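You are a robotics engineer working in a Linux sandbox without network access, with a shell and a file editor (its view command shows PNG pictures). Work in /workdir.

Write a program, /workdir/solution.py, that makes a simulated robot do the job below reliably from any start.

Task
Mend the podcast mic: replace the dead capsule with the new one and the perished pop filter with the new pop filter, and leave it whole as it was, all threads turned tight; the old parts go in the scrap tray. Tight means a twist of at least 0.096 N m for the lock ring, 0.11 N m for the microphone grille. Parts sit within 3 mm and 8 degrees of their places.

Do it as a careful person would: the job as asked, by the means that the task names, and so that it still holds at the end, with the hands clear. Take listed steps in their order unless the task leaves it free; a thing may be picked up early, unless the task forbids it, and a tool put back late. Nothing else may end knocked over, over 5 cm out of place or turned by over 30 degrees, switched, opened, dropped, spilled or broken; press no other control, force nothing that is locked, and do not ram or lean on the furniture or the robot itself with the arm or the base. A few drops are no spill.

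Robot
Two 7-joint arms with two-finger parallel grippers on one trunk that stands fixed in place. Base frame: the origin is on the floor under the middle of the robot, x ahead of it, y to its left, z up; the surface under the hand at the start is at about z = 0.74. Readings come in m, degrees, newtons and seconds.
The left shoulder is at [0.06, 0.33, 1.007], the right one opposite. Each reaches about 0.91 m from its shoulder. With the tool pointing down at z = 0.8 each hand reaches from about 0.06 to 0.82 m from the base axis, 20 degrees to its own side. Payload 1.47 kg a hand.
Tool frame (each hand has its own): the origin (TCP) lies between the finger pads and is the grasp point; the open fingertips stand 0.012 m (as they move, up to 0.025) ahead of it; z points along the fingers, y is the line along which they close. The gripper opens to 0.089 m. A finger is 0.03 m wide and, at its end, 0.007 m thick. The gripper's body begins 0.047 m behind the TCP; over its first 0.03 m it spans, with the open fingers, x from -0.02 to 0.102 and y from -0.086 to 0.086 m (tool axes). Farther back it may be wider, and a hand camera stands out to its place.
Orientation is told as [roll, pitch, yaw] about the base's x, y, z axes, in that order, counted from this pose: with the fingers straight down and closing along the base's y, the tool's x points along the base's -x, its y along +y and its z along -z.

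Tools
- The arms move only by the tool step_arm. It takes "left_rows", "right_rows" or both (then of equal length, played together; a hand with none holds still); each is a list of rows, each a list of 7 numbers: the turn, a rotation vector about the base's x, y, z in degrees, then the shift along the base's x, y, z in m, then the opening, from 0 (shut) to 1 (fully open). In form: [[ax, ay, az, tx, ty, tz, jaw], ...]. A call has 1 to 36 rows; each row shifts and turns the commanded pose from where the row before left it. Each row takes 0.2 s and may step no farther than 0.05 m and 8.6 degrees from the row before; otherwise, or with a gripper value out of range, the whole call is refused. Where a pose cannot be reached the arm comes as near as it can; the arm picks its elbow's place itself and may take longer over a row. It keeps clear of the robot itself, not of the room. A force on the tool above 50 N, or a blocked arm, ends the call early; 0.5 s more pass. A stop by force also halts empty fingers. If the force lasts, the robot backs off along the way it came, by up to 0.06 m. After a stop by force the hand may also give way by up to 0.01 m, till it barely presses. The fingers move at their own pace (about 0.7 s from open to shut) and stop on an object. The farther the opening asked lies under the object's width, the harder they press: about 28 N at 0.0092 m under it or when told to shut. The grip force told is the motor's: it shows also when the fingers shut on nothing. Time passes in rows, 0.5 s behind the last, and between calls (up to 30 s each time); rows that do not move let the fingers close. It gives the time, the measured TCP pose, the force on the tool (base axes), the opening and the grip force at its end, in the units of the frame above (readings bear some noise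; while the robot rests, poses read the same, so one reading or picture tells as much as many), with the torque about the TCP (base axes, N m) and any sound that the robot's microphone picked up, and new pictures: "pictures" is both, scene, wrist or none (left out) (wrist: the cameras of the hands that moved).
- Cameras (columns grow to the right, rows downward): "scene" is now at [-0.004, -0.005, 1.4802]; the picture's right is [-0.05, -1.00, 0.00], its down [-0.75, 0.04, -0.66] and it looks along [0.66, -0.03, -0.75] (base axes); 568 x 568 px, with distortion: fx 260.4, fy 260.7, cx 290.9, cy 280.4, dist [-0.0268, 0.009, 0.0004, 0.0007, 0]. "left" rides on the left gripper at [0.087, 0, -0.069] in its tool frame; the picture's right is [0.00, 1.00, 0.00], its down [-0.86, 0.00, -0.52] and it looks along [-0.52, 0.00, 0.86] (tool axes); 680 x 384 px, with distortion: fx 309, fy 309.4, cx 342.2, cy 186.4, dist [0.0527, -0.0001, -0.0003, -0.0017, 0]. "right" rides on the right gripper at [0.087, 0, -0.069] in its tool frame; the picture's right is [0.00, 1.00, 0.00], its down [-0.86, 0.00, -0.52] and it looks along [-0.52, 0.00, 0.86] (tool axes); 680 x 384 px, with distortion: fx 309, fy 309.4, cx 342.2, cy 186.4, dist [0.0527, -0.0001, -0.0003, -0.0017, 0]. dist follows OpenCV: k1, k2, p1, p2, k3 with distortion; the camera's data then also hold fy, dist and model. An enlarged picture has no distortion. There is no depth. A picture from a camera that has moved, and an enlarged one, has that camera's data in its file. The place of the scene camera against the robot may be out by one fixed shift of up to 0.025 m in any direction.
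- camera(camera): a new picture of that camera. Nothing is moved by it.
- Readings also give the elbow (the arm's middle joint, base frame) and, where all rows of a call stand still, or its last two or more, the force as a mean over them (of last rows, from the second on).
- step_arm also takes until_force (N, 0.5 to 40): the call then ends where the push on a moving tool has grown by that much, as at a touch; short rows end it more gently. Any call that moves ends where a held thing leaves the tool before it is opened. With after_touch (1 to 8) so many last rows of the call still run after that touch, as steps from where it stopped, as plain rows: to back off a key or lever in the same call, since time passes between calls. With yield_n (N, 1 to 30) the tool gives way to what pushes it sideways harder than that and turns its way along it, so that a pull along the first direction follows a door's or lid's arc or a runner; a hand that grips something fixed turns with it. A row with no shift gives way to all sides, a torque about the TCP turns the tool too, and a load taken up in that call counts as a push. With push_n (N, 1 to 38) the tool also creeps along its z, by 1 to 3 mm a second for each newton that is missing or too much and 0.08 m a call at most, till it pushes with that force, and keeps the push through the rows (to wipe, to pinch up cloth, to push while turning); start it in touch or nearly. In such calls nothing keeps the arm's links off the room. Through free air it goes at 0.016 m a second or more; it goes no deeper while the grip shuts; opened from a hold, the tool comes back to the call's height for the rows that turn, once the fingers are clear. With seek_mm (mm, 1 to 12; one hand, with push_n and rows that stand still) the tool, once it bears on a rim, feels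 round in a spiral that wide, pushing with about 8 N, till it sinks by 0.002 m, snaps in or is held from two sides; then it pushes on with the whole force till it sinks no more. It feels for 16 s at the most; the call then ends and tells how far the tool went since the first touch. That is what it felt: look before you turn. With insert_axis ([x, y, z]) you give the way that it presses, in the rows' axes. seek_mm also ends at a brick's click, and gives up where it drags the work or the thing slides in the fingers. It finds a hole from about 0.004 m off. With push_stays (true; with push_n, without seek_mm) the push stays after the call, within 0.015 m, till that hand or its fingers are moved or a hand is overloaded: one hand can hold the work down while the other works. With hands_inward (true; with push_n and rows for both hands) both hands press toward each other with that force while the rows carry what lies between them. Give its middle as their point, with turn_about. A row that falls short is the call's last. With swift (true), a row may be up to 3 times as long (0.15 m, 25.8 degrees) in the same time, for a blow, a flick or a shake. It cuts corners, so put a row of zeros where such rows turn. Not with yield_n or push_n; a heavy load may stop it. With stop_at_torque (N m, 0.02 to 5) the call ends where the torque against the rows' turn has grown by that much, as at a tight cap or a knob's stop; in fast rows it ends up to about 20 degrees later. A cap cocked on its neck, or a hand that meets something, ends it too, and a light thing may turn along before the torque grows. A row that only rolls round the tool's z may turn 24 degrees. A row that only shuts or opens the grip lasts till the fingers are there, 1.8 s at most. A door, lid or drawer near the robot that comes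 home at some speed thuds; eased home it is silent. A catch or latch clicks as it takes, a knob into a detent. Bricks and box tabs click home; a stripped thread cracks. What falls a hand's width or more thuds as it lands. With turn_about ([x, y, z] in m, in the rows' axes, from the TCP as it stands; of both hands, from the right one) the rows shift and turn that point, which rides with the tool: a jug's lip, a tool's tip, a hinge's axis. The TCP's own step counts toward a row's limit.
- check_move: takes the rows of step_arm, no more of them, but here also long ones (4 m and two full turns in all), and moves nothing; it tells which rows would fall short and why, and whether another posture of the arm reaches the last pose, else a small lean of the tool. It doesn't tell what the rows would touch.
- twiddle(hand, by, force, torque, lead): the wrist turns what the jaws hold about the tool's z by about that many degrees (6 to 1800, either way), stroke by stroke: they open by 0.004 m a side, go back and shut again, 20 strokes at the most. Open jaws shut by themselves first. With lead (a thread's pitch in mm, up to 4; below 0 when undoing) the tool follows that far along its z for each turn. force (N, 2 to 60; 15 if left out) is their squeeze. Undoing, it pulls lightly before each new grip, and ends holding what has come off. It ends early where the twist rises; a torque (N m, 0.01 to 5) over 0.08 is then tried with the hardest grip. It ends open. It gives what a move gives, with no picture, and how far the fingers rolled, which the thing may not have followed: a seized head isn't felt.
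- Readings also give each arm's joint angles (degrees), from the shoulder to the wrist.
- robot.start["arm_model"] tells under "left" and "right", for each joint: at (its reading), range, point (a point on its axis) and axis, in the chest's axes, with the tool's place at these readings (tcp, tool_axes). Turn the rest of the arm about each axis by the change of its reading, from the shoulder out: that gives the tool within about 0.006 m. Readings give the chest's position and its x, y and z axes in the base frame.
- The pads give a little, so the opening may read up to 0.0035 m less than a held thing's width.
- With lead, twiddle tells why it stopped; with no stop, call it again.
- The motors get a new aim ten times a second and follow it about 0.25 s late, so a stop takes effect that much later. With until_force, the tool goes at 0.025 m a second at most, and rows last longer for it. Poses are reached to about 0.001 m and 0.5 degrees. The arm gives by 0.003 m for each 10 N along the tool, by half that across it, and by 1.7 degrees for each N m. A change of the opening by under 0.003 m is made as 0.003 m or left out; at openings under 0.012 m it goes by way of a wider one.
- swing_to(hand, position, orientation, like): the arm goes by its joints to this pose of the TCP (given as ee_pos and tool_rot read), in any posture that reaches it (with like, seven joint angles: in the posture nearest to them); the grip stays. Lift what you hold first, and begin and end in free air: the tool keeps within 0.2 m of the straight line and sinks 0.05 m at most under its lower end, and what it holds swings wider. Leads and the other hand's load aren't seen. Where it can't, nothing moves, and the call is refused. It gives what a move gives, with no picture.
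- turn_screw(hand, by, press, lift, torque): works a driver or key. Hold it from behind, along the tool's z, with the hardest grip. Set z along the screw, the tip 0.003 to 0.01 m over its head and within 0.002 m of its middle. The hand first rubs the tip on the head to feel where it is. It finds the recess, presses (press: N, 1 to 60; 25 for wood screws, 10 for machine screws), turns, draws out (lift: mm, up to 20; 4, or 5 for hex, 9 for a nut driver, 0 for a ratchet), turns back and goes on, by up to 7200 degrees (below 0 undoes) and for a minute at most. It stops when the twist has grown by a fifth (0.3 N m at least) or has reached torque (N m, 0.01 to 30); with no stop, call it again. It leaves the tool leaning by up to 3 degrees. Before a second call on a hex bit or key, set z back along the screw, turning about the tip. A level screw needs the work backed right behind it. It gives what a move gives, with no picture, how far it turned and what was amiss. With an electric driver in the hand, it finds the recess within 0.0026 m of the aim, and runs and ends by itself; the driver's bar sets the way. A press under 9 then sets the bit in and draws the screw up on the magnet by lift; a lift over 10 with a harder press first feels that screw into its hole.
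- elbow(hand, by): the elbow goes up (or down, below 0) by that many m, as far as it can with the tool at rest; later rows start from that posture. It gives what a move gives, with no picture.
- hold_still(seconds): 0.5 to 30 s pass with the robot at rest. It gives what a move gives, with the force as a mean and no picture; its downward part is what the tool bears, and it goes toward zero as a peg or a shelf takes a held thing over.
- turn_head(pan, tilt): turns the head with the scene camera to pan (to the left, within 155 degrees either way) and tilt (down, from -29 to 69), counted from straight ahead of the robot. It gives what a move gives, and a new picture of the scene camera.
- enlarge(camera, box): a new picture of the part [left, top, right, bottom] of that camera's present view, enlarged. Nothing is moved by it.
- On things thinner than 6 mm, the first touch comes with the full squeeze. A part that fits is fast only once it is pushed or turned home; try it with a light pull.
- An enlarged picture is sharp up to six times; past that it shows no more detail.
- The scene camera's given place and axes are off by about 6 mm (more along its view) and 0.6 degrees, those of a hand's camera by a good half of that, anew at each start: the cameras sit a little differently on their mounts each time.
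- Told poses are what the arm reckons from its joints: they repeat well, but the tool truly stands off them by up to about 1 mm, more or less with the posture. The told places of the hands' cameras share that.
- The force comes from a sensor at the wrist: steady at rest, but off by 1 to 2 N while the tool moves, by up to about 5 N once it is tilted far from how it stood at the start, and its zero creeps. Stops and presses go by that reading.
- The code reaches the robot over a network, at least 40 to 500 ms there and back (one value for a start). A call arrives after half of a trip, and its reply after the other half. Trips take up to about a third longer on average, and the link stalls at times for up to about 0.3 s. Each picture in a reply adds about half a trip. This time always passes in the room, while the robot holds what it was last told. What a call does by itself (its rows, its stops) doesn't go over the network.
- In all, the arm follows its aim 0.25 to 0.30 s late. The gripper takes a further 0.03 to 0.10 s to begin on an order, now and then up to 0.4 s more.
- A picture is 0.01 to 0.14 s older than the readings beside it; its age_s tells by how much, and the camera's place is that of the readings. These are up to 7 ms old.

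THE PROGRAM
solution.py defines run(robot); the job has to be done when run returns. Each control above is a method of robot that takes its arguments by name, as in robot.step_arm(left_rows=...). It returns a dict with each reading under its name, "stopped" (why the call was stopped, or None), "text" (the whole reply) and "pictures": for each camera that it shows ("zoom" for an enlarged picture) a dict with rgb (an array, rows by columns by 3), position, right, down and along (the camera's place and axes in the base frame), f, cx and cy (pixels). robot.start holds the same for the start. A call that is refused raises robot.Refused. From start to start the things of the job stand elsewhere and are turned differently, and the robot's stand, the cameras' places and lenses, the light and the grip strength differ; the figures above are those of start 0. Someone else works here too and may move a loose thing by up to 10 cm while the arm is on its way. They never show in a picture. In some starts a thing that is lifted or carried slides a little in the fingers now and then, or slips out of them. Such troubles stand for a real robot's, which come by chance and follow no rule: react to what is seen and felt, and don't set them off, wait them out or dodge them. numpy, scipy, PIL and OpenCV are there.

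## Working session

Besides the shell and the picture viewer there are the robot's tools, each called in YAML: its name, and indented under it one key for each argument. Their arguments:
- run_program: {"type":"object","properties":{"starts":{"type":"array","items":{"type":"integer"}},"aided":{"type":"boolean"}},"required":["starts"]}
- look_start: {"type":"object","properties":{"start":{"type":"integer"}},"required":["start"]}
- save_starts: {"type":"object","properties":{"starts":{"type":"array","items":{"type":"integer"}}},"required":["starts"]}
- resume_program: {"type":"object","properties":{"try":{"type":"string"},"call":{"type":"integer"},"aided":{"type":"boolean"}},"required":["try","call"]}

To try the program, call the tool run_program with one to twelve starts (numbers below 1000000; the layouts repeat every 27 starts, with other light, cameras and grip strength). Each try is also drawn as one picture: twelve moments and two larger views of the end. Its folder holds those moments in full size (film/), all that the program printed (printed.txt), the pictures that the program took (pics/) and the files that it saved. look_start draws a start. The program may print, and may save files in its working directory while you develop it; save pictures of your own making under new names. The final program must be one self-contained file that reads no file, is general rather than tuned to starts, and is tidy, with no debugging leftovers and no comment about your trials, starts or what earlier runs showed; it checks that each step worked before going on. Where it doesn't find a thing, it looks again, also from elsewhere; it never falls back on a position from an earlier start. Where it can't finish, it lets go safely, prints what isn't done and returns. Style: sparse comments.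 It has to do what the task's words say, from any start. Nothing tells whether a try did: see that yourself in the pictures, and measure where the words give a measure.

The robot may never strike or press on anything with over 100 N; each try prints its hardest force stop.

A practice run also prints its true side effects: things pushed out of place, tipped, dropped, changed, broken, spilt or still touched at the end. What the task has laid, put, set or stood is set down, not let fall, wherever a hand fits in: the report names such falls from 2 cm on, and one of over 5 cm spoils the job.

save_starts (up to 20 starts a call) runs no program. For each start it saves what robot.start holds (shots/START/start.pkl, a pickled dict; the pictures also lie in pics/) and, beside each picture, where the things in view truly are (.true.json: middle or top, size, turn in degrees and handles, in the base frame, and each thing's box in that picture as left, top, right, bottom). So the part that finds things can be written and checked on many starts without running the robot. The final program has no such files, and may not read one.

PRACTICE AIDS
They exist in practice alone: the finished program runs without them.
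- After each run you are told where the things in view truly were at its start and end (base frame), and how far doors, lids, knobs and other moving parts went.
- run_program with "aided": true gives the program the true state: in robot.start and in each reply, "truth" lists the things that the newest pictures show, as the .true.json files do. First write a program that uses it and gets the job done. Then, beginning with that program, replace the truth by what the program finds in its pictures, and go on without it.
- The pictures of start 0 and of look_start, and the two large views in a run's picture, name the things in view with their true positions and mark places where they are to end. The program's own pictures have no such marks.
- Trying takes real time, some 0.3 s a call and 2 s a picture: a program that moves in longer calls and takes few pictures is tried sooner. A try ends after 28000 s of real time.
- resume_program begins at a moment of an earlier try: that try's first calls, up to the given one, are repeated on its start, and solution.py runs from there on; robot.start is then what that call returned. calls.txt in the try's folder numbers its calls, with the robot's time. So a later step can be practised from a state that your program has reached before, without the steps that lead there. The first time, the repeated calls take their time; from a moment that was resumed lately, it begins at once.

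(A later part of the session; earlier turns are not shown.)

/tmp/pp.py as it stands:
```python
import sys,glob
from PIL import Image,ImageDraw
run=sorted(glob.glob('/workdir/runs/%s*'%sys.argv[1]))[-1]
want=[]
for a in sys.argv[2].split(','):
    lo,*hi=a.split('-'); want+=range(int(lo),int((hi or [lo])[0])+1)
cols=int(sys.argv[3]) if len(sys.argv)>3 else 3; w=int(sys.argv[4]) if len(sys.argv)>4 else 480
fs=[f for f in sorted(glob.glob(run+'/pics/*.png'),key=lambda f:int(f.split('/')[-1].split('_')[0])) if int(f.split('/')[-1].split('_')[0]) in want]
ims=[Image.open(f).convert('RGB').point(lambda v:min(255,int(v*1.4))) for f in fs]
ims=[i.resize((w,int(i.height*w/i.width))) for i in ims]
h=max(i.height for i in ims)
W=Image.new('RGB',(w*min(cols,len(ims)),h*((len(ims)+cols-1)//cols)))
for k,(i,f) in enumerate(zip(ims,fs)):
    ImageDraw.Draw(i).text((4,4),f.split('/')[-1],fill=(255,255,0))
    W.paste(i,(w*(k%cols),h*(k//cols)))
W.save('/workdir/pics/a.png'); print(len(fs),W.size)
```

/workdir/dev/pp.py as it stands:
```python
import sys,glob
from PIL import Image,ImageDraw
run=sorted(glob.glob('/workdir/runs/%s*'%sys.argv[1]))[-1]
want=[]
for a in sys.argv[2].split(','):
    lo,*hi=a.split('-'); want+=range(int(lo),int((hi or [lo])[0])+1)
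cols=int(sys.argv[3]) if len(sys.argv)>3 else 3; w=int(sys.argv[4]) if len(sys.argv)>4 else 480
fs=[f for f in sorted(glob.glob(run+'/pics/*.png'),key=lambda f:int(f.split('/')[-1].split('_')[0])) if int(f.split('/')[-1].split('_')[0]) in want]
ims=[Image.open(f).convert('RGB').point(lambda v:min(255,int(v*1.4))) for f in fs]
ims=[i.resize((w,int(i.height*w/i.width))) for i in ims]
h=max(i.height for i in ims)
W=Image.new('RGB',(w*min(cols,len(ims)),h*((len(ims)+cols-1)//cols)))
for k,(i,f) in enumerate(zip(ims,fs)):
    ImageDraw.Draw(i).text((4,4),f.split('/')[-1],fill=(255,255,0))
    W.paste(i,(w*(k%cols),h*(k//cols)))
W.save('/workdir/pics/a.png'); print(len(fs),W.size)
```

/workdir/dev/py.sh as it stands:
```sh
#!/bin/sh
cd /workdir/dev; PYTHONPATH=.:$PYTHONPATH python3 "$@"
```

```bash
cd /workdir/dev; cat p4_job.py
```

```text
TIPPING_LEANS = {"upright": (0.0, 10.0, 20.0), "lying": (AHEAD,), "flipped": (BACK,)}


class Job:
    def __init__(self, robot):
        self.left, self.right = self.hands = [Hand(robot, side) for side in SHOULDER]
        self.parts = parts()
        (self.foam, self.grille, self.old_filter, self.cap, self.lock, self.damper,
         self.old_capsule, self.new_capsule, self.new_filter) = self.parts
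        self.stack = list(self.parts[6::-1])
        self.mic = self.tray = self.worker = None
        self.felt = np.zeros(2)  # how far from where it is seen the mic's axis is found by touch
        self.free = np.zeros(GRID.shape[:2], bool)
        self.heading_for, self.failures, self.setbacks = None, [], 0

    # What stands where

    def on_mic(self, part):
        return Body(part.shape, at(self.mic, part.seat))

    def mic_bodies(self, but=None):
        frame = [Body(shape, at(self.mic, z)) for shape, z in FRAME]
        return frame + [self.on_mic(part) for part in self.stack if part is not but]

    def bodies(self, but=None):
        return self.mic_bodies(but) + [part.body for part in self.parts if part.body and part is not but]

    def in_view(self, hand, but=None):
        return self.bodies(but) + ([hand.carried] if hand.load not in (None, but) else [])

    def note_table(self, hand, view):
        """Bring the map of the bare mat and the tray's place up to date."""
        hiding = self.in_view(hand)
        colours = view.sample(grid_at(TABLE), hiding) - hand.mat
        self.free = np.where(np.isnan(colours[..., 0]) | is_shade(colours), self.free, is_mat(colours))
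        tray = tray_in(view, hand.mat, hiding)
        if tray and (self.tray is None or tray.outdates(self.tray)):
            self.tray = tray

    def room(self):
        """How far the mat is bare round each place, leaving out what only looks like it elsewhere."""
        room = ndimage.distance_transform_edt(self.free) * GRID_STEP
        patches, _ = ndimage.label(room > 0.01)
        return room * (patches > 0) * np.isin(patches, patches[away_from(self.mic) < 0.11])

    def from_edge(self, xy):
        """How far inside the outline of the mat."""
        sides = ConvexHull(np.vstack([GRID[self.room() > 0], self.mic + 0.06 * LEVEL[:, :2], self.mic])).equations
        return -(xy @ sides[:, :2].T + sides[:, 2]).max(-1)

    def may_hold_part(self, xy):
        """Whether the place is in the tray or on the mat, and not out at its back where the leaflet stands."""
        out_back = xy[0] > self.mic[0] + 0.2 and all(hand.spare_reach(at(xy, 0.78)) < 0 for hand in self.hands)
        return self.inside_tray(xy) > 0 or self.from_edge(xy) > -0.015 and not out_back

    def look_round(self, hand, ahead):
        hand.opening, views = FULL_OPENING, []
        if hand.aim[2] < 0.99:
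            hand.go(hand.within_reach(at(hand.aim, 1.0)))
        if abs(hand.yaw) > 80:
            hand.go(yaw=0)
        for y in (0.14, 0.38):
            hand.go([ahead, hand.sign * y, 1.03], yaw=0, lean=0, settle=1)
            views.append(hand.look())
        hand.mat, hand.resting = mat_colour(views), True
        return [(view, hand.mat) for view in views]

    def survey(self):
        """Find the mic by its windshield and stand, then the tray, the bare mat and the new parts."""
        for ahead in (0.40, 0.48, 0.32):
            seen = self.look_round(self.left, ahead) + self.look_round(self.right, ahead)
            stands = [view.locate(Body(STAND, at(xy, TABLE)), LEVEL, 0.06, count=4)
                      for view, mat in seen for score, xy in spots(view, mat, self.foam, 0.875)[:2] if score > 0.25]
            stand, quality = max(stands, key=lambda fit: fit[1], default=(None, 0))
            if quality > 0.25:
                break
        else:
            raise Trouble("the mic is not in view")
        self.mic = stand.foot[:2]
        hiding = self.mic_bodies() + [self.on_mic(self.foam).shifted(0.015 * heading(a)) for a in range(0, 360, 90)]
        trays = [tray_in(view, mat, hiding) for view, mat in seen]
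        self.tray = min(filter(None, trays), key=lambda tray: tray.doubt, default=None)
        self.free = np.any([is_mat(view.sample(grid_at(TABLE), hiding) - mat) for view, mat in seen], 0)
        for part in (self.new_capsule, self.new_filter):
            self.spot(self.right, part)

    def calibrate(self, hand):
        """Seen from three sides, the mic gives its own place and how the camera sits on the hand."""
        views, hand.correction = [], np.zeros(5)
        for turn in (0, 90, 180):
            self.travel(hand, hand.within_reach(at(self.mic, 0.955)), hand.yaw_at(self.mic, turn))
            views.append(hand.zoom(at(self.mic, 0.80), 0.1))
        feet = [view.locate(self.on_mic(self.foam), np.eye(3), 0.02, count=2)[0].foot for view in views]
        ways = np.vstack([np.hstack([LEVEL.T, -view.tool]) for view in views])
        rough = np.linalg.lstsq(ways, np.concatenate(feet - UP * self.foam.seat), rcond=None)[0]
        bodies = [Body(STAND, at(rough, TABLE)), Body(FOAM, at(rough, self.foam.seat))]
        hand.correction, (stand, foam) = calibrate(views, bodies, np.r_[rough[2:], 0, 0])
        self.mic = stand.foot[:2]
        for view in views:
            view.correct(hand.correction)
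            found, quality = view.fit(stand, LEVEL, others=self.mic_bodies()[1:])
            if quality < 0.55 or max(norm(self.mic - body.foot[:2]) for body in (found, foam)) > 0.002:
                raise Trouble("the mic is not where it was seen")

    def get_ready(self):
        self.survey()
        spare = {hand: hand.spare_reach(at(self.mic, 0.95)) for hand in self.hands}
        self.worker = self.right if spare[self.right] > min(0.04, spare[self.left]) else self.left
        for hand in sorted(self.hands, key=lambda hand: hand is self.worker):
            self.calibrate(hand)

    # Getting about

    def safe_height(self, hand):
        return max(body.foot[2] + body.shape.height for body in self.mic_bodies()) + 0.012 + hand.hang

    def travel(self, hand, goal, yaw, lean=0.0):
        """Go up, over the mic and down to the goal, the other hand being out of the way."""
        for other in self.hands:
            if other is not hand:
                self.rest(other)
        self.heading_for = goal[:2], yaw
        self.fly(hand, goal, yaw, lean)

    def fly(self, hand, goal, yaw, lean=0.0):
        hand.resting = False
        if norm((goal - hand.aim)[:2]) > 0.02 or abs(yaw - hand.yaw) > 10 or lean != hand.lean:
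            z = self.safe_height(hand) + 0.025 * (max(abs(lean), abs(hand.lean)) >= AHEAD)
            if hand.aim[2] < z - 0.003:
                hand.go(hand.within_reach(at(hand.aim, z), hand.yaw, hand.lean))
            if abs(hand.lean) >= AHEAD:
                hand.go(hand.within_reach(hand.aim), lean=0.0)
            if abs(yaw - hand.yaw) > 80 and not hand.lean and norm(goal - hand.aim) > 0.003:
                hand.go(yaw=yaw + np.clip(hand.azimuth(hand.aim) - hand.azimuth(goal), -60, 60))
            hand.raise_elbow()
            if abs(lean) >= AHEAD:
                hand.go(hand.within_reach(hand.within_reach(at(goal, z)), yaw, lean), yaw=yaw, lean=0.0)
            if goal[2] < z - 0.003:
                hand.go(hand.within_reach(at(goal, z), yaw, lean), yaw=yaw, lean=lean)
        if goal[2] < hand.low - 0.003:
            hand.go(hand.within_reach(at(goal, min(hand.low, hand.aim[2])), yaw, lean), yaw=yaw, lean=lean)
            hand.go(goal, settle=1, until_force=6)
        else:
            hand.go(goal, yaw=yaw, lean=lean, settle=1)

    def rest(self, hand):
        if not hand.resting:
            self.fly(hand, np.array([0.40, hand.sign * 0.38, 1.03]), hand.sign * 15)
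            hand.resting = True

    def go_over_mic(self):
        """Bring the working hand over the mic, and see exactly where that stands now."""
        hand = self.worker
        for _ in range(4):
            self.travel(hand, at(self.mic, max(0.925, self.safe_height(hand))), hand.yaw_at(self.mic))
            stand, *others = self.in_view(hand)
            found, quality = hand.zoom(stand.middle, 0.085).locate(stand, LEVEL, 0.006, others, count=1)
            if quality < 0.6:
                found, quality = hand.look().locate(stand, LEVEL, 0.11, count=6)
                self.mic = found.foot[:2] if quality > 0.2 else self.mic
                continue
            shift = found.foot[:2] - self.mic
            self.mic = self.mic + shift * (1 if norm(shift) > 0.0006 else 0.4)
            if norm(shift) < 0.004:
                return
        raise Trouble("the mic is not in view")

    def best_way(self, hand, part, ways):
        """Of these ways, the easiest that keeps the hand clear of all else; or None."""
        others, rated = self.bodies(part)[bool(part.body and part.body.on_stand):], []
        for way in ways:
            turn = abs(way.yaw - hand.azimuth(way.tcp))
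            wrist_straight = way.lean == BACK and abs(turn - 180) < 45
            if wrist_straight or hand.spare_reach(way.tcp + 0.05 * UP, way.yaw, way.lean) < -0.003:
                continue
            points = way.tcp + gripper_points(way.opening) @ tool_axes(way.yaw, way.lean).T
            room = min(body.distance(points) for body in others)
            room = min(room, np.maximum(abs(self.inside_tray(points[:, :2])) - 0.006, points[:, 2] - TRAY_RIM).min())
            if room > 0.002:
                off_mat = np.sum(~self.free[cells(points[points[:, 2] < BOARD + 0.015])])
                failures = sum(norm(xy - way.tcp[:2]) < 0.025 and abs(wrapped(2 * (yaw - way.yaw))) < 80
                               for xy, yaw in self.failures)
                effort = 2e-5 * abs(turn - 25) + 3e-4 * abs(way.lean) + 0.3 * abs(way.aside)
                rated.append((min(room, 0.01) - 0.004 * min(off_mat, 3) - 0.02 * failures - effort, way))
        return max(rated, key=lambda way: way[0])[1] if rated else None

    def way_in(self, hand, part, body, leans, anyhow=False):
        """How the hand best gets at a part that rests there."""
        yaws = [hand.yaw_at(body.middle, turn) for turn in range(-10, 310, 20)]
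        if 10 < body.tilt < 170:
            turns = range(0, 360, 90) if anyhow else [0]
            yaws = [hand.nearest_yaw(bearing(-body.axis) + turn, body.middle) for turn in turns]
        ways = []
        for yaw, lean, aside in product(yaws, leans, (0, -0.007, 0.007) if anyhow else [0]):
            opening = part.shape.height + 0.016 if part.surplus(body, yaw) else part.wide
            ways.append(Way(part.grip(body, yaw, lean, aside), yaw, lean, opening, aside))
        return self.best_way(hand, part, ways)

    def plan_pick(self, hand, part):
        """Which hand takes a part that this hand needs, and how; or None."""
        body = part.body
        takers = sorted(self.hands, key=lambda taker: -taker.spare_reach(body.middle))
        manners = (TIPPING_LEANS[body.posture], False), ((0.0,), True), ((10.0, 20.0, -30.0, -45.0), True)
        plans = [(((0.0,), False), hand)] * (body.posture == "upright") + list(product(manners, takers))
        for manner, taker in plans:
            way = self.way_in(taker, part, body, *manner)
            if way:
                return taker, way
        return None

    def way_down(self, hand, cost, level):
        """The cheapest cell at which the hand can put its part down, and the way to do that."""
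        part, leans = hand.load, [hand.setting_lean]
        if level == TRAY_FLOOR:
            leans += [8.0, 15.0]  # to reach farther; so little tilted, a part rights itself
        for tried in range(70):
            cell = np.unravel_index(cost.argmin(), cost.shape)
            if np.isinf(cost[cell]):
                break
            ways = []
            for yaw, lean in product([hand.yaw_at(GRID[cell], turn) for turn in range(-10, 310, 20)], leans):
                axes = tool_axes(yaw, lean)
                held = Body(part.shape, axes @ hand.held.foot, axes @ hand.held.axis)
                rests = at_rest(part.shape, GRID[cell], level, held.axis)
                if rests.posture == "upright" or self.way_in(hand, part, rests, TIPPING_LEANS[rests.posture]):
                    tcp = at(GRID[cell] - held.middle[:2], level - held.bottom)
                    ways.append(Way(tcp, yaw, lean, hand.release + 0.004))
            way = self.best_way(hand, part, ways)
            if way:
                return cell, way
            cost = np.where(away_from(GRID[cell]) < min(0.02, 0.005 + tried / 1000), np.inf, cost)
        raise Trouble(f"there is no room for the {part.name}")

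    def parking_costs(self, part, hands):
        """How poorly each place on the mat suits a part that these hands are to reach."""
        room, distance = self.room(), away_from(self.mic)
        fits = (room > part.shape.radius + 0.015) & (distance > 0.105)
        spare = {hand: hand.spare_reach(grid_at(0.85)) for hand in self.hands}
        may_be_tall = ~self.free & (GRID[..., 0] > self.mic[0] + 0.09)
        headroom = ndimage.distance_transform_edt(~may_be_tall, (GRID_STEP, 2 * GRID_STEP))
        cost = distance + 6 * np.maximum(0, 0.1 - headroom)
        cost += 2.5 * np.maximum(0, 0.15 - self.from_edge(GRID)) + 2 * np.maximum(0, 0.06 - np.maximum(*spare.values()))
        cost += 6 * np.maximum(0, 0.14 - distance) + 3 * np.maximum(0, part.shape.radius + 0.045 - room)
        for other in self.parts:
            if other.body and other is not part:
                apart = away_from(other.body.middle) - other.shape.radius - part.shape.radius
                fits &= apart > 0.02
                cost += 5 * np.maximum(0, (0.1 if other.upset else 0.05) - apart)
        for xy, _ in self.failures:
            cost += 0.1 * (away_from(xy) < 0.03)
        for hand in hands:
            fits &= spare[hand] > 0.01
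        return np.where(fits, cost, np.inf)

    def tray_costs(self):
        """How poorly each place suits as one in the tray, beside what is in it already."""
        tray, room = self.tray, self.inside_tray(GRID)
        cost = np.min([away_from(tray.middle + end * tray.long_side) for end in (-0.024, 0.024)], 0)
        cost += 3 * np.maximum(0, 0.045 - room) + 5 * np.maximum(0, 0.005 - self.left.spare_reach(grid_at(0.84)))
        for other in (self.old_capsule, self.old_filter):
            if other.body:
                apart = away_from(other.body.middle)
                cost += 8 * np.maximum(0, 0.042 - apart)
                room = np.minimum(room, apart - 0.01)
        return np.where(room > 0.025, cost, np.inf)

    def inside_tray(self, xy):
        return self.tray.inside(xy) if self.tray else np.full(xy.shape[:-1], -np.inf)

    # Parts on the table

    def looks_like(self, hand, view, part, body):
        colours = view.colours_of(body, self.in_view(hand, part))
        if len(colours) < 6:
            return False
        meshed = np.percentile(colours[:, 3], 90) > 0.16
< truncated lines 279-386 >
...ed.shifted(-reach / 2 * UP)
        view = hand.zoom(expected.middle, part.shape.height / 2 + 0.03)
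        body, quality = view.locate(expected, [UP], reach, tilts=[hand.axes[:, 1]])
        if part.soft and not self.looks_like(hand, view, part, body):
            quality = 0
        if part.soft and quality < 0.75 and hand.read("gripper_force") < 0.35:
            hand.jaws(part.squeeze - 0.004, settle=2)  # if it is there, it pushes back
            if hand.read("gripper_force") < 0.5:
                hand.lose()
            return False
        if quality < 0.4:
            return False
        hand.last_held = hand.position
        slid = body.middle[2] - hand.carried.middle[2]
        if abs(slid) > 0.0012:
            hand.take(part, hand.carried.shifted(slid * UP))
        return body.tilt < (8 if part.soft else 5)

    def set_down(self, hand, costs, level):
        """Put the part in the hand on the place of least cost, after a look at it."""
        part, cell, rated = hand.load, None, None
        for _ in range(6):
            cost = costs()
            if cell and cost[cell] < rated + 0.04:
                break
            cell, way = self.way_down(hand, cost, level)
            tcp, yaw, lean = way.tcp, way.yaw, way.lean
            rated, looking = cost[cell], lean * (abs(lean) < AHEAD)
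            self.travel(hand, hand.within_reach(at(tcp, self.safe_height(hand)), yaw, looking), yaw, looking)
            self.note_table(hand, hand.look())
        else:
            raise Trouble(f"no place stays free for the {part.name}")
        self.inspect(hand)
        if lean != hand.lean:
            self.fly(hand, at(tcp, hand.low), yaw, lean)
        else:
            hand.go(at(tcp, hand.low))
        z = level + hand.hang
        hand.lower(z - (0.004 if part.soft else 0.008), 3)
        if hand.position[2] > z + 0.012:
            raise Trouble(f"something is in the way of the {part.name}")
        part.body, release = at_rest(part.shape, hand.carried.middle, level, hand.carried.axis), hand.release
        part.upset, hand.load = bool(lean) or part.body.posture != "upright", None
        hand.jaws(release)
        hand.go(hand.aim + 0.05 * UP, settle=1)
        if lean:
            self.fly(hand, hand.within_reach(at(part.body.middle, hand.low)), yaw)
        if not self.sight(hand, part, 0.012 if part.upset else 0.006):
            self.find(hand, part)

    def park(self, hand, takers):
        part = hand.load
        self.set_down(hand, lambda: self.parking_costs(part, [hand, *takers]), TABLE)

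    def fetch(self, hand, part):
        """Get a part into this hand; one that is tipped or hard to get at is first stood in a better place."""
        for _ in range(9):
            if hand.load is part:
                return
            if part.body is None:
                self.find(hand, part)
            plan = self.plan_pick(hand, part)
            if plan:
                taker, way = plan
                plain = taker is hand and part.body.tilt < 1 and not (way.lean or way.aside)
                self.pick(taker, part, way)
                if taker.load and not plain:
                    self.park(taker, [hand])
            elif not self.make_way(part):
                break
        part.body = None
        raise Trouble(f"the {part.name} is out of reach")

    def make_way(self, part):
        """Move the nearest other part away from this one; tells whether there was one to move."""
        part.upset = True
        apart = {other: other.body.distance(part.body.skin()) for other in self.parts
                 if other.body and other is not part and self.inside_tray(other.body.middle[:2]) < 0}
        for other in sorted(apart, key=apart.get):
            plan = self.plan_pick(self.worker, other) if apart[other] < 0.07 else None
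            if plan:
                taker, way = plan
                self.pick(taker, other, way)
                if taker.load:
                    self.park(taker, [self.worker])
                return True
        return False

    def scrap(self, part):
        if self.tray is None:
            self.rest(self.left)
            self.note_table(self.left, self.left.look())
        if self.tray is None:
            raise Trouble("the scrap tray is not in view")
        if part.body and self.inside_tray(part.body.middle[:2]) > 0.012:
            return
        self.fetch(self.left, part)
        self.set_down(self.left, self.tray_costs, TRAY_FLOOR)
        if self.inside_tray(part.body.middle[:2]) < 0.012:
            raise Trouble(f"the {part.name} is not in the tray")

    # Work on the mic

    def seen_on_mic(self, part, askew=False):
        """How far above its seat the part sits on the mic, or None if it is not there."""
        hand, body = self.worker, self.on_mic(part)
        view = hand.zoom(body.middle, max(0.035, 0.7 * part.shape.height))
        others, across = self.in_view(hand, part), hand.axes[:, 1]
        if askew:
            found, _ = view.locate(body.shifted(0.007 * UP), [UP], 0.012, others, also=LEVEL, tilts=LEVEL)
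            found, quality = view.fit(found, np.eye(3), LEVEL, others)
        else:
            found, quality = view.locate(body.shifted(0.003 * UP), [UP], 0.008, others, also=[across])
        least, aside = (0.72, 0.005) if askew else (0.5, 0.003)
        if quality < least or norm(found.foot[:2] - self.mic) > aside or not self.looks_like(hand, view, part, found):
            return None
        return found.foot[2] - part.seat

    def trace(self, part):
        """Account for a part that has gone missing: it may be on the mic, or anywhere on the table."""
        if part.body or part in self.stack or any(hand.load is part for hand in self.hands):
            return
        over_mic = part.near is not None and norm(part.near - self.mic) < 0.04
        if over_mic or self.setbacks > 1:
            self.stack.append(part)
            self.go_over_mic()
            if self.seen_on_mic(part, askew=True) is not None:
                return
            self.stack.pop()
        try:
            self.find(self.worker, part)
        except Trouble:
            if not over_mic:
                raise
            self.stack.append(part)

    def stroke_ends(self):
        return sorted(self.worker.yaw_at(self.mic, turn) for turn in (0, 305))

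    def regrip(self, part, yaw):
        hand = self.worker
        hand.jaws(part.width + 0.011)
        hand.go(at(self.mic, hand.aim[2]), yaw=yaw)
        self.close_on(hand, part)

    def twist(self, part, degrees, **options):
        hand = self.worker
        return hand.move(at(self.mic, hand.aim[2] + part.pitch * degrees / 360), yaw=hand.yaw + degrees, **options)

    def unscrew(self, part):
        hand, (first, last) = self.worker, self.stroke_ends()
        for stroke, degrees in enumerate([20] * part.upset + [last - first] * 7):
            self.regrip(part, first)
            self.twist(part, degrees)
            if (stroke >= 3 or part.upset) and not hand.move(hand.aim + 0.006 * UP, step=0.003, until_force=5):
                return
        raise Trouble(f"the {part.name} does not come off its thread")

    def screw(self, part):
        """Run the thread down in strokes, then tighten by feel."""
        hand, (last, first), turned = self.worker, self.stroke_ends(), 0.0
        self.regrip(part, first)
        idle, seated = hand.read("moment")[2], False
        while not seated:
            if turned > 1900:
                raise Trouble(f"the {part.name} does not take its thread")
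            if hand.yaw - last < 10:
                self.regrip(part, first)
            before, fast = hand.yaw, turned < 950
            degrees = min(hand.yaw - last, 960 - turned if fast else 240)
            seated = self.twist(part, -degrees, roll=23.5 if fast else 8, stop_at_torque=0.25 if fast else 0.13)
            turned += before - hand.yaw
        if hand.yaw - last < 35:
            self.regrip(part, hand.yaw + 60)
        for _ in range(12):
            hand.move(yaw=hand.yaw - 3, settle=1)
            if hand.read("moment")[2] - idle > 0.24:
                return
        raise Trouble(f"the {part.name} is not tight")

    def loosen_filter(self):
        """It takes a hard squeeze to pull its rim free, but only a light grip leaves the cap inside it behind."""
        hand = self.worker
        idle, seated = hand.read("ft_force")[2], hand.position[2]
        hand.jaws(0.02, settle=3)
        for _ in range(4):
            hand.move(hand.aim + 0.002 * UP, step=0.001, settle=1)
            if hand.position[2] > seated + 0.0015 and idle - hand.read("ft_force")[2] < 3:
                break
        hand.restart()

    def pull_off(self, part):
        hand = self.worker
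        hand.opening = part.wide
        self.go_over_mic()
        if hand.lower(part.seat + part.hold, 6, self.mic):
            raise Trouble(f"something is in the way of the {part.name}")
        if part is self.old_filter:
            self.loosen_filter()
        if part.pitch:
            self.unscrew(part)
        else:
            self.close_on(hand, part)
        gripped = hand.position
        self.stack.remove(part)
        hand.take(part, Body(part.shape, gripped - part.hold * UP))
        guard = {} if part.soft else {"until_force": 8}
        if hand.move(at(self.mic, self.safe_height(hand) - 0.01), step=0.005, **guard):
            hand.move(gripped, step=0.003)
            self.stack.append(part)
            hand.load = None
            raise Trouble(f"the {part.name} is stuck")
        hand.go(at(self.mic, self.safe_height(hand) + 0.005), settle=1)
        if self.inspect(hand) and hand.barely_holds:
            self.insert(part)
            part.upset = True
            raise Trouble(f"the {part.name} has slid to the fingertips")

    def take_off(self, part):
        hand, scrap = self.worker, part in (self.old_filter, self.old_capsule)
        self.trace(part)
        if part in self.stack:
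            self.pull_off(part)
        if hand.load and scrap and hand is self.left:
            self.scrap(part)
        elif hand.load:
            self.park(hand, self.hands if scrap else [])

    def insert(self, part):
        """Lower the part in the hand onto its seat, or onto the start of its thread."""
        hand = self.worker
        goal = at(self.mic + self.felt, part.seat + 2.9 * part.pitch) + hand.position - hand.carried.foot
        hand.go(at(goal, hand.aim[2]))
        for side in (180, 60, -60, 0):
            hand.lower(goal[2] - 0.002, 3 if part is self.new_filter else 6, step=0.002)
            caught = hand.position[2]
            if caught - goal[2] < (0.008 if part is self.foam else 0.0015):
                self.stack.append(part)
                hand.load = None
                return
            if part.soft:
                hand.move(at(hand.aim, caught + 0.003))
                hand.move(at(goal + 0.0012 * heading(side), hand.aim[2]))
                continue
            hand.play([hand.row()] * 2, push_n=5, seek_mm=2.5)
            hand.restart()
            if hand.position[2] > caught - 0.0015:
                hand.move(at(goal, caught + 0.0015))
            else:
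                self.felt = self.felt + (hand.position - goal)[:2] / 2
        raise Trouble(f"the {part.name} does not go onto the mic")

    def press_home(self, part):
        hand = self.worker
        hand.jaws(0.0)
        hand.lower(part.seat + part.shape.height + fingertip(0) - 0.001, 6, self.mic)
        hand.go(at(self.mic, self.safe_height(hand) + 0.01))
        hand.jaws(part.wide, settle=1)

    def put_on(self, part):
        hand = self.worker
        self.trace(part)
        if part in self.stack:
            self.take_off(part)
        self.fetch(hand, part)
        self.go_over_mic()
        if not self.inspect(hand):
            raise Trouble(f"the {part.name} has shifted in the fingers")
        self.insert(part)
        if part.pitch:
            self.screw(part)
        hand.jaws(part.wide)
        hand.go(at(self.mic, self.safe_height(hand) + 0.01), settle=1)
        high = self.seen_on_mic(part)
        if part is self.foam and high is not None and high > 0.0012:
            self.press_home(part)
            high = self.seen_on_mic(part)
        play = 0.0015 if part is self.damper else 0.0  # a shift within its play looks like one in height
        if high is None or abs(high) > 0.003 + play:
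            raise Trouble(f"the {part.name} does not sit right")

    # The whole job

    def recover(self):
        """Get both hands empty and clear after a step that went wrong."""
        for hand in self.hands:
            if hand.resting or self.worker is None:
                continue
            hand.restart()
            try:
                if hand.load:
                    self.inspect(hand)
                    hand.go(hand.within_reach(at(hand.aim, self.safe_height(hand)), hand.yaw, hand.lean), step=0.01)
                    self.park(hand, self.hands)
            except Trouble as trouble:
                print(f"Trouble: {trouble}")
            if not hand.load:
                hand.jaws(min(FULL_OPENING, hand.gap + 0.012))
                hand.move(hand.within_reach(at(hand.aim, self.safe_height(hand)), hand.yaw, hand.lean), step=0.015)

    def attempt(self, step, *arguments):
        self.setbacks = 0
        while True:
            try:
                return step(*arguments)
            except Trouble as trouble:
                print(f"Trouble: {trouble}")
                self.failures += [self.heading_for] if self.heading_for else []
                self.setbacks += 1
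                self.recover()
                if self.setbacks == 8:
                    raise

    def finish(self):
        """Leave both hands empty and clear of the work."""
        for hand in self.hands:
            try:
                if hand.load:
                    z, hand.load = TABLE + hand.hang - 0.005, None
                    hand.lower(z, 4)
                    hand.jaws(min(FULL_OPENING, hand.gap + 0.012))
                self.rest(hand)
            except Trouble as trouble:
                print(f"Trouble: {trouble}")

    def steps(self):
        off = self.parts[:7]
        on = self.new_capsule, self.damper, self.lock, self.cap, self.new_filter, self.grille, self.foam
        return ([("find the mic", self.get_ready)]
                + [(f"take off the {part.name}", self.take_off, part) for part in off]
                + [(f"fit the {part.name}", self.put_on, part) for part in on]
                + [(f"scrap the {part.name}", self.scrap, part) for part in (self.old_capsule, self.old_filter)])


def run(robot):
    job = Job(robot)
    steps = job.steps()
    try:
        while steps:
            job.attempt(*steps[0][1:])
            steps.pop(0)
        print("The mic is mended.")
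    except Trouble:
        print("Not done: " + "; ".join(step[0] for step in steps))
    job.finish()
```

```bash
cd /workdir/dev; ./py.sh pp.py 076_start39 169,181,187 3 520; cat ../runs/076_start39/printed.txt | tail -40
```

```text
3 (1560, 294)
Trouble: the lock ring slipped out of the fingers
Trouble: the fingers did not get hold of the damping ring
Trouble: the fingers did not get hold of the damping ring
Trouble: the fingers did not get hold of the damping ring
Trouble: the fingers did not get hold of the damping ring
Trouble: the fingers did not get hold of the damping ring
Trouble: the fingers did not get hold of the damping ring
Trouble: the fingers did not get hold of the damping ring
Trouble: the fingers did not get hold of the damping ring
Not done: take off the damping ring; take off the dead capsule; fit the new capsule; fit the damping ring; fit the lock ring; fit the resonator cap; fit the new pop filter; fit the grille; fit the foam windshield; scrap the dead capsule; scrap the perished pop filter
```

View /workdir/pics/a.png

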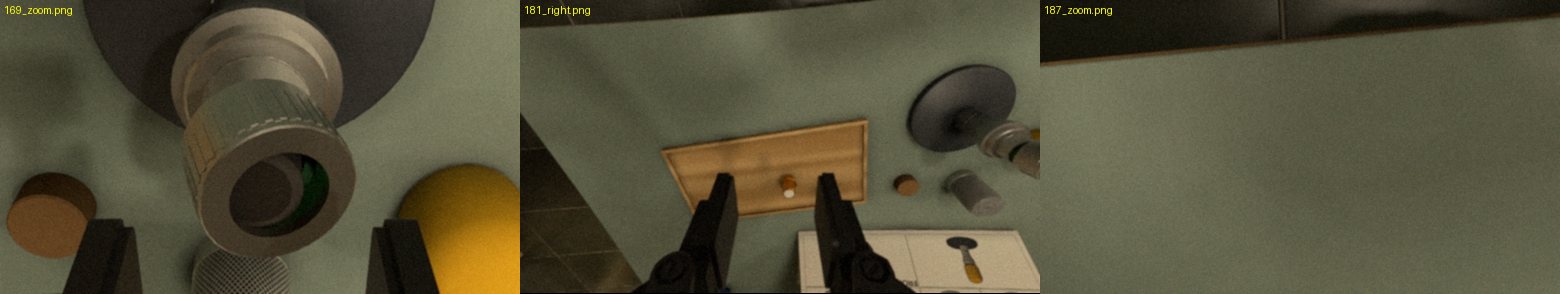

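```bash
cd /workdir/dev; sed -n 275,392p p4_job.py
```

```text
        if len(colours) < 6:
            return False
        meshed = np.percentile(colours[:, 3], 90) > 0.16
        return (meshed or part is not self.grille) and same_hue(np.median(colours, 0), hand.mat, part.colour)

    def sight(self, hand, part, reach=0.012, known=True, between_fingers=False):
        """Look closely where a part is thought to rest; tells whether it does, and notes exactly how."""
        def fits(body, quality):
            lenient = part is self.grille or body.tilt > 5 and (part.soft or between_fingers)
            return quality > (0.45 if lenient else 0.6) and norm(body.middle[:2] - self.mic) > 0.025

        view = hand.zoom(part.body.middle, max(part.shape.radius, part.shape.height / 2) + reach + 0.008)
        others = self.in_view(hand, part)
        found = view.locate(part.body, LEVEL, reach, others, tilts=part.body.swivel)
        body, quality = on_its_level(view, hand.mat, *found, others)
        as_left = known and quality > 0.75 and norm(body.middle - part.body.middle) < 0.004
        if not between_fingers and (part.upset or self.setbacks or not as_left):
            body, quality = on_its_level(view, hand.mat, *view.recognise(part.body, reach, others), others)
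            if (part.upset or self.setbacks) and 0.3 < quality < 0.75:
                better = [fit for fit in view.propped(part.body, reach, others) if fit[1] > max(0.65, quality + 0.1)]
                body, quality = max(better, key=lambda fit: view.evidence(fit[0], others), default=(body, quality))
            known = False
        if not known and view.evidence(body, others) + 10 * max(0, quality - 0.55) > 3:
            known = view.inside(view.project(body.skin())).mean() > 0.7 and self.looks_like(hand, view, part, body)
        if not (known and fits(body, quality)):
            return False
        part.body, part.upset = body, part.upset or body.tilt > 5
        return True

    def spot(self, hand, part):
        """Look for a part from where the hand is; tells whether it was found."""
        part.body = None
        view = hand.look()
        self.note_table(hand, view)
        hiding = self.in_view(hand)[part.upset:]  # a part that fell may lie on the stand, the first of these
        found = spots(view, hand.mat, part, TABLE + part.shape.height / 2, hiding)
        found = [spot for spot in found if self.may_hold_part(spot[1])]
        if part.near is not None:
            found.sort(key=lambda spot: norm(spot[1] - part.near) - spot[0])
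        for _, xy in found[:4]:
            part.body = Body(part.shape, at(xy, TABLE))
            ray = part.body.middle - view.eye
            raised = part.body.shifted(ray * (STAND_TOP - TABLE) / ray[2])
            if norm(raised.foot[:2] - self.mic) < STAND.radius:
                part.body = raised
            if self.sight(hand, part, 0.015, known=False):
                return True
        part.body = None
        return False

    def find(self, hand, part):
        """Search for a part that is not where it was last seen: from here, then from all over the table."""
        if part.body:
            part.near = part.body.middle[:2]
            if self.spot(hand, part):
                return
        lookouts = [self.mic + offset for offset in ((-0.08, -0.25), (-0.12, 0), (-0.08, 0.25), (0.03, -0.12))]
        for lookout in [part.near] * (part.near is not None) + lookouts:
            hand = self.left if lookout[1] > 0.1 else self.right if lookout[1] < -0.1 else hand
            self.travel(hand, hand.within_reach(at(lookout, 1.0)), hand.yaw_at(lookout))
            if self.spot(hand, part):
                return
        raise Trouble(f"the {part.name} is not in view")

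    def close_on(self, hand, part, surplus=0.0):
        width, squeeze = part.width + surplus, part.squeeze + surplus
        hand.jaws(squeeze, settle=2 * part.soft)
        for _ in range(4):
            if not part.soft or -0.0008 < hand.gap - squeeze < 0.0013:
                break
            hand.jaws(squeeze + 0.007)  # the jaws can overshoot, and a soft part has to stay round
            hand.jaws(squeeze, settle=2)
        widest = 2 * part.shape.radius if part.body and part.body.posture != "upright" and not surplus else width
        if not width - 0.0045 < hand.gap < widest + 0.004:
            raise Trouble(f"the fingers did not get hold of the {part.name}")

    def pick(self, hand, part, way):
        """Take a part from the table, unless it turns out to rest elsewhere."""
        yaw, lean = way.yaw, way.lean
        hand.opening, expected = way.opening, part.body
        self.travel(hand, way.tcp + 0.05 * UP, yaw, lean)
        if not self.sight(hand, part):
            self.find(hand, part)
        if norm(part.body.middle - expected.middle) > 0.012 or part.body.axis @ expected.axis < 0.985:
            return
        tcp = part.grip(part.body, yaw, lean, way.aside)
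        if norm(tcp + 0.05 * UP - hand.aim) > 0.0025:
            self.travel(hand, tcp + 0.05 * UP, yaw, lean)
        blocked = hand.lower(tcp[2], 5, tcp) and hand.position[2] > tcp[2] + 0.003
        if blocked or not self.sight(hand, part, 0.004, between_fingers=True):
            raise Trouble(f"the fingers are not round the {part.name}")
        tcp = part.grip(part.body, yaw, lean, way.aside)
        if norm((tcp - hand.position)[:2]) > 0.0012:
            hand.go(tcp)
        self.close_on(hand, part, part.surplus(part.body, yaw))
        across = hand.axes[:, 1]
        stood, part.body = part.body, None
        hand.take(part, stood.shifted(across * ((hand.position - stood.middle) @ across)))
        hand.go(hand.aim + 0.03 * UP, step=0.007, settle=1)
        if self.inspect(hand) and hand.barely_holds:
            hand.lower(stood.bottom + hand.position[2] - hand.carried.bottom - 0.003, 3)
            part.body, hand.load = stood, None
            raise Trouble(f"the {part.name} has slid to the fingertips")

    def inspect(self, hand):
        """See that the hand still has its part, and how far that has slid down; tells whether it hangs true."""
        if hand.carried.tilt > 3:
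            return False
        part = hand.load
        reach = 0.007 + part.shape.height / (6 if part.soft else 3)
        expected = hand.carried.shifted(-reach / 2 * UP)
        view = hand.zoom(expected.middle, part.shape.height / 2 + 0.03)
        body, quality = view.locate(expected, [UP], reach, tilts=[hand.axes[:, 1]])
        if part.soft and not self.looks_like(hand, view, part, body):
            quality = 0
        if part.soft and quality < 0.75 and hand.read("gripper_force") < 0.35:
            hand.jaws(part.squeeze - 0.004, settle=2)  # if it is there, it pushes back
            if hand.read("gripper_force") < 0.5:
```

```bash
cd /workdir/dev; cat jv.py; cat pp.py; cat py.sh; ls ../runs/076_start39; sed -n 128,215p ../runs/076_start39/calls.txt | cut -c1-170
```

```text
exec(open('/workdir/dev/off.py').read())
def jv(run,name,gap=0.044):
    d=json.load(open(f'/workdir/runs/{run}/pics/{name}.json')); d['rgb']=np.array(Image.open(f'/workdir/runs/{run}/pics/{name}.png').convert('RGB'))
    A=np.column_stack([d[k] for k in('right','down','along')]); T=A@CAMERA_AXES
    return View(d,np.array(d['position'])-T@CAMERA,T,gap,(CAMERA,CAMERA_AXES.T),np.zeros(5))
import sys,glob
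from PIL import Image,ImageDraw
run=sorted(glob.glob('/workdir/runs/%s*'%sys.argv[1]))[-1]
want=[]
for a in sys.argv[2].split(','):
    lo,*hi=a.split('-'); want+=range(int(lo),int((hi or [lo])[0])+1)
cols=int(sys.argv[3]) if len(sys.argv)>3 else 3; w=int(sys.argv[4]) if len(sys.argv)>4 else 480
fs=[f for f in sorted(glob.glob(run+'/pics/*.png'),key=lambda f:int(f.split('/')[-1].split('_')[0])) if int(f.split('/')[-1].split('_')[0]) in want]
ims=[Image.open(f).convert('RGB').point(lambda v:min(255,int(v*1.4))) for f in fs]
ims=[i.resize((w,int(i.height*w/i.width))) for i in ims]
h=max(i.height for i in ims)
W=Image.new('RGB',(w*min(cols,len(ims)),h*((len(ims)+cols-1)//cols)))
for k,(i,f) in enumerate(zip(ims,fs)):
    ImageDraw.Draw(i).text((4,4),f.split('/')[-1],fill=(255,255,0))
    W.paste(i,(w*(k%cols),h*(k//cols)))
W.save('/workdir/pics/a.png'); print(len(fs),W.size)
#!/bin/sh
cd /workdir/dev; PYTHONPATH=.:$PYTHONPATH python3 "$@"
calls.txt
film
film.png
pics
printed.txt
solution.py
128 218.9 s step_arm
129 222.4 s step_arm
130 223.6 s step_arm
131 226.9 s step_arm
132 227.9 s step_arm
133 231.4 s step_arm
134 232.7 s step_arm
135 234.4 s step_arm
136 235.7 s step_arm
137 236.8 s step_arm
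138 237.9 s step_arm
139 239.0 s step_arm
140 239.2 s enlarge
141 239.5 s enlarge
142 241.6 s step_arm
143 241.8 s camera
144 242.3 s enlarge
145 257.8 s enlarge
146 279.6 s enlarge
147 296.3 s enlarge
148 318.5 s step_arm
149 318.7 s camera
150 319.2 s enlarge
151 339.9 s enlarge
152 361.2 s enlarge
153 378.7 s enlarge
154 384.0 s step_arm
155 384.2 s enlarge
156 387.4 s step_arm
157 388.6 s step_arm
158 389.8 s step_arm
159 391.2 s step_arm
160 392.4 s step_arm
161 392.5 s enlarge
162 395.6 s step_arm
163 396.7 s step_arm
164 397.8 s step_arm
165 399.3 s step_arm
166 400.4 s step_arm
167 400.6 s enlarge
168 403.7 s step_arm
169 404.8 s step_arm
170 405.9 s step_arm
171 407.4 s step_arm
172 408.5 s step_arm
173 408.7 s enlarge
174 411.8 s step_arm
175 412.9 s step_arm
176 414.0 s step_arm
177 415.5 s step_arm
178 416.6 s step_arm
179 416.8 s enlarge
180 419.9 s step_arm
181 421.0 s step_arm
182 422.1 s step_arm
183 423.6 s step_arm
184 424.7 s step_arm
185 424.9 s enlarge
186 428.0 s step_arm
187 429.1 s step_arm
188 430.2 s step_arm
189 431.7 s step_arm
190 432.8 s step_arm
191 433.0 s enlarge
192 436.0 s step_arm
193 437.1 s step_arm
194 438.2 s step_arm
195 439.7 s step_arm
196 440.8 s step_arm
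197 440.9 s enlarge
198 444.1 s step_arm
199 445.2 s step_arm
200 446.3 s step_arm
201 447.8 s step_arm
202 451.2 s step_arm
```

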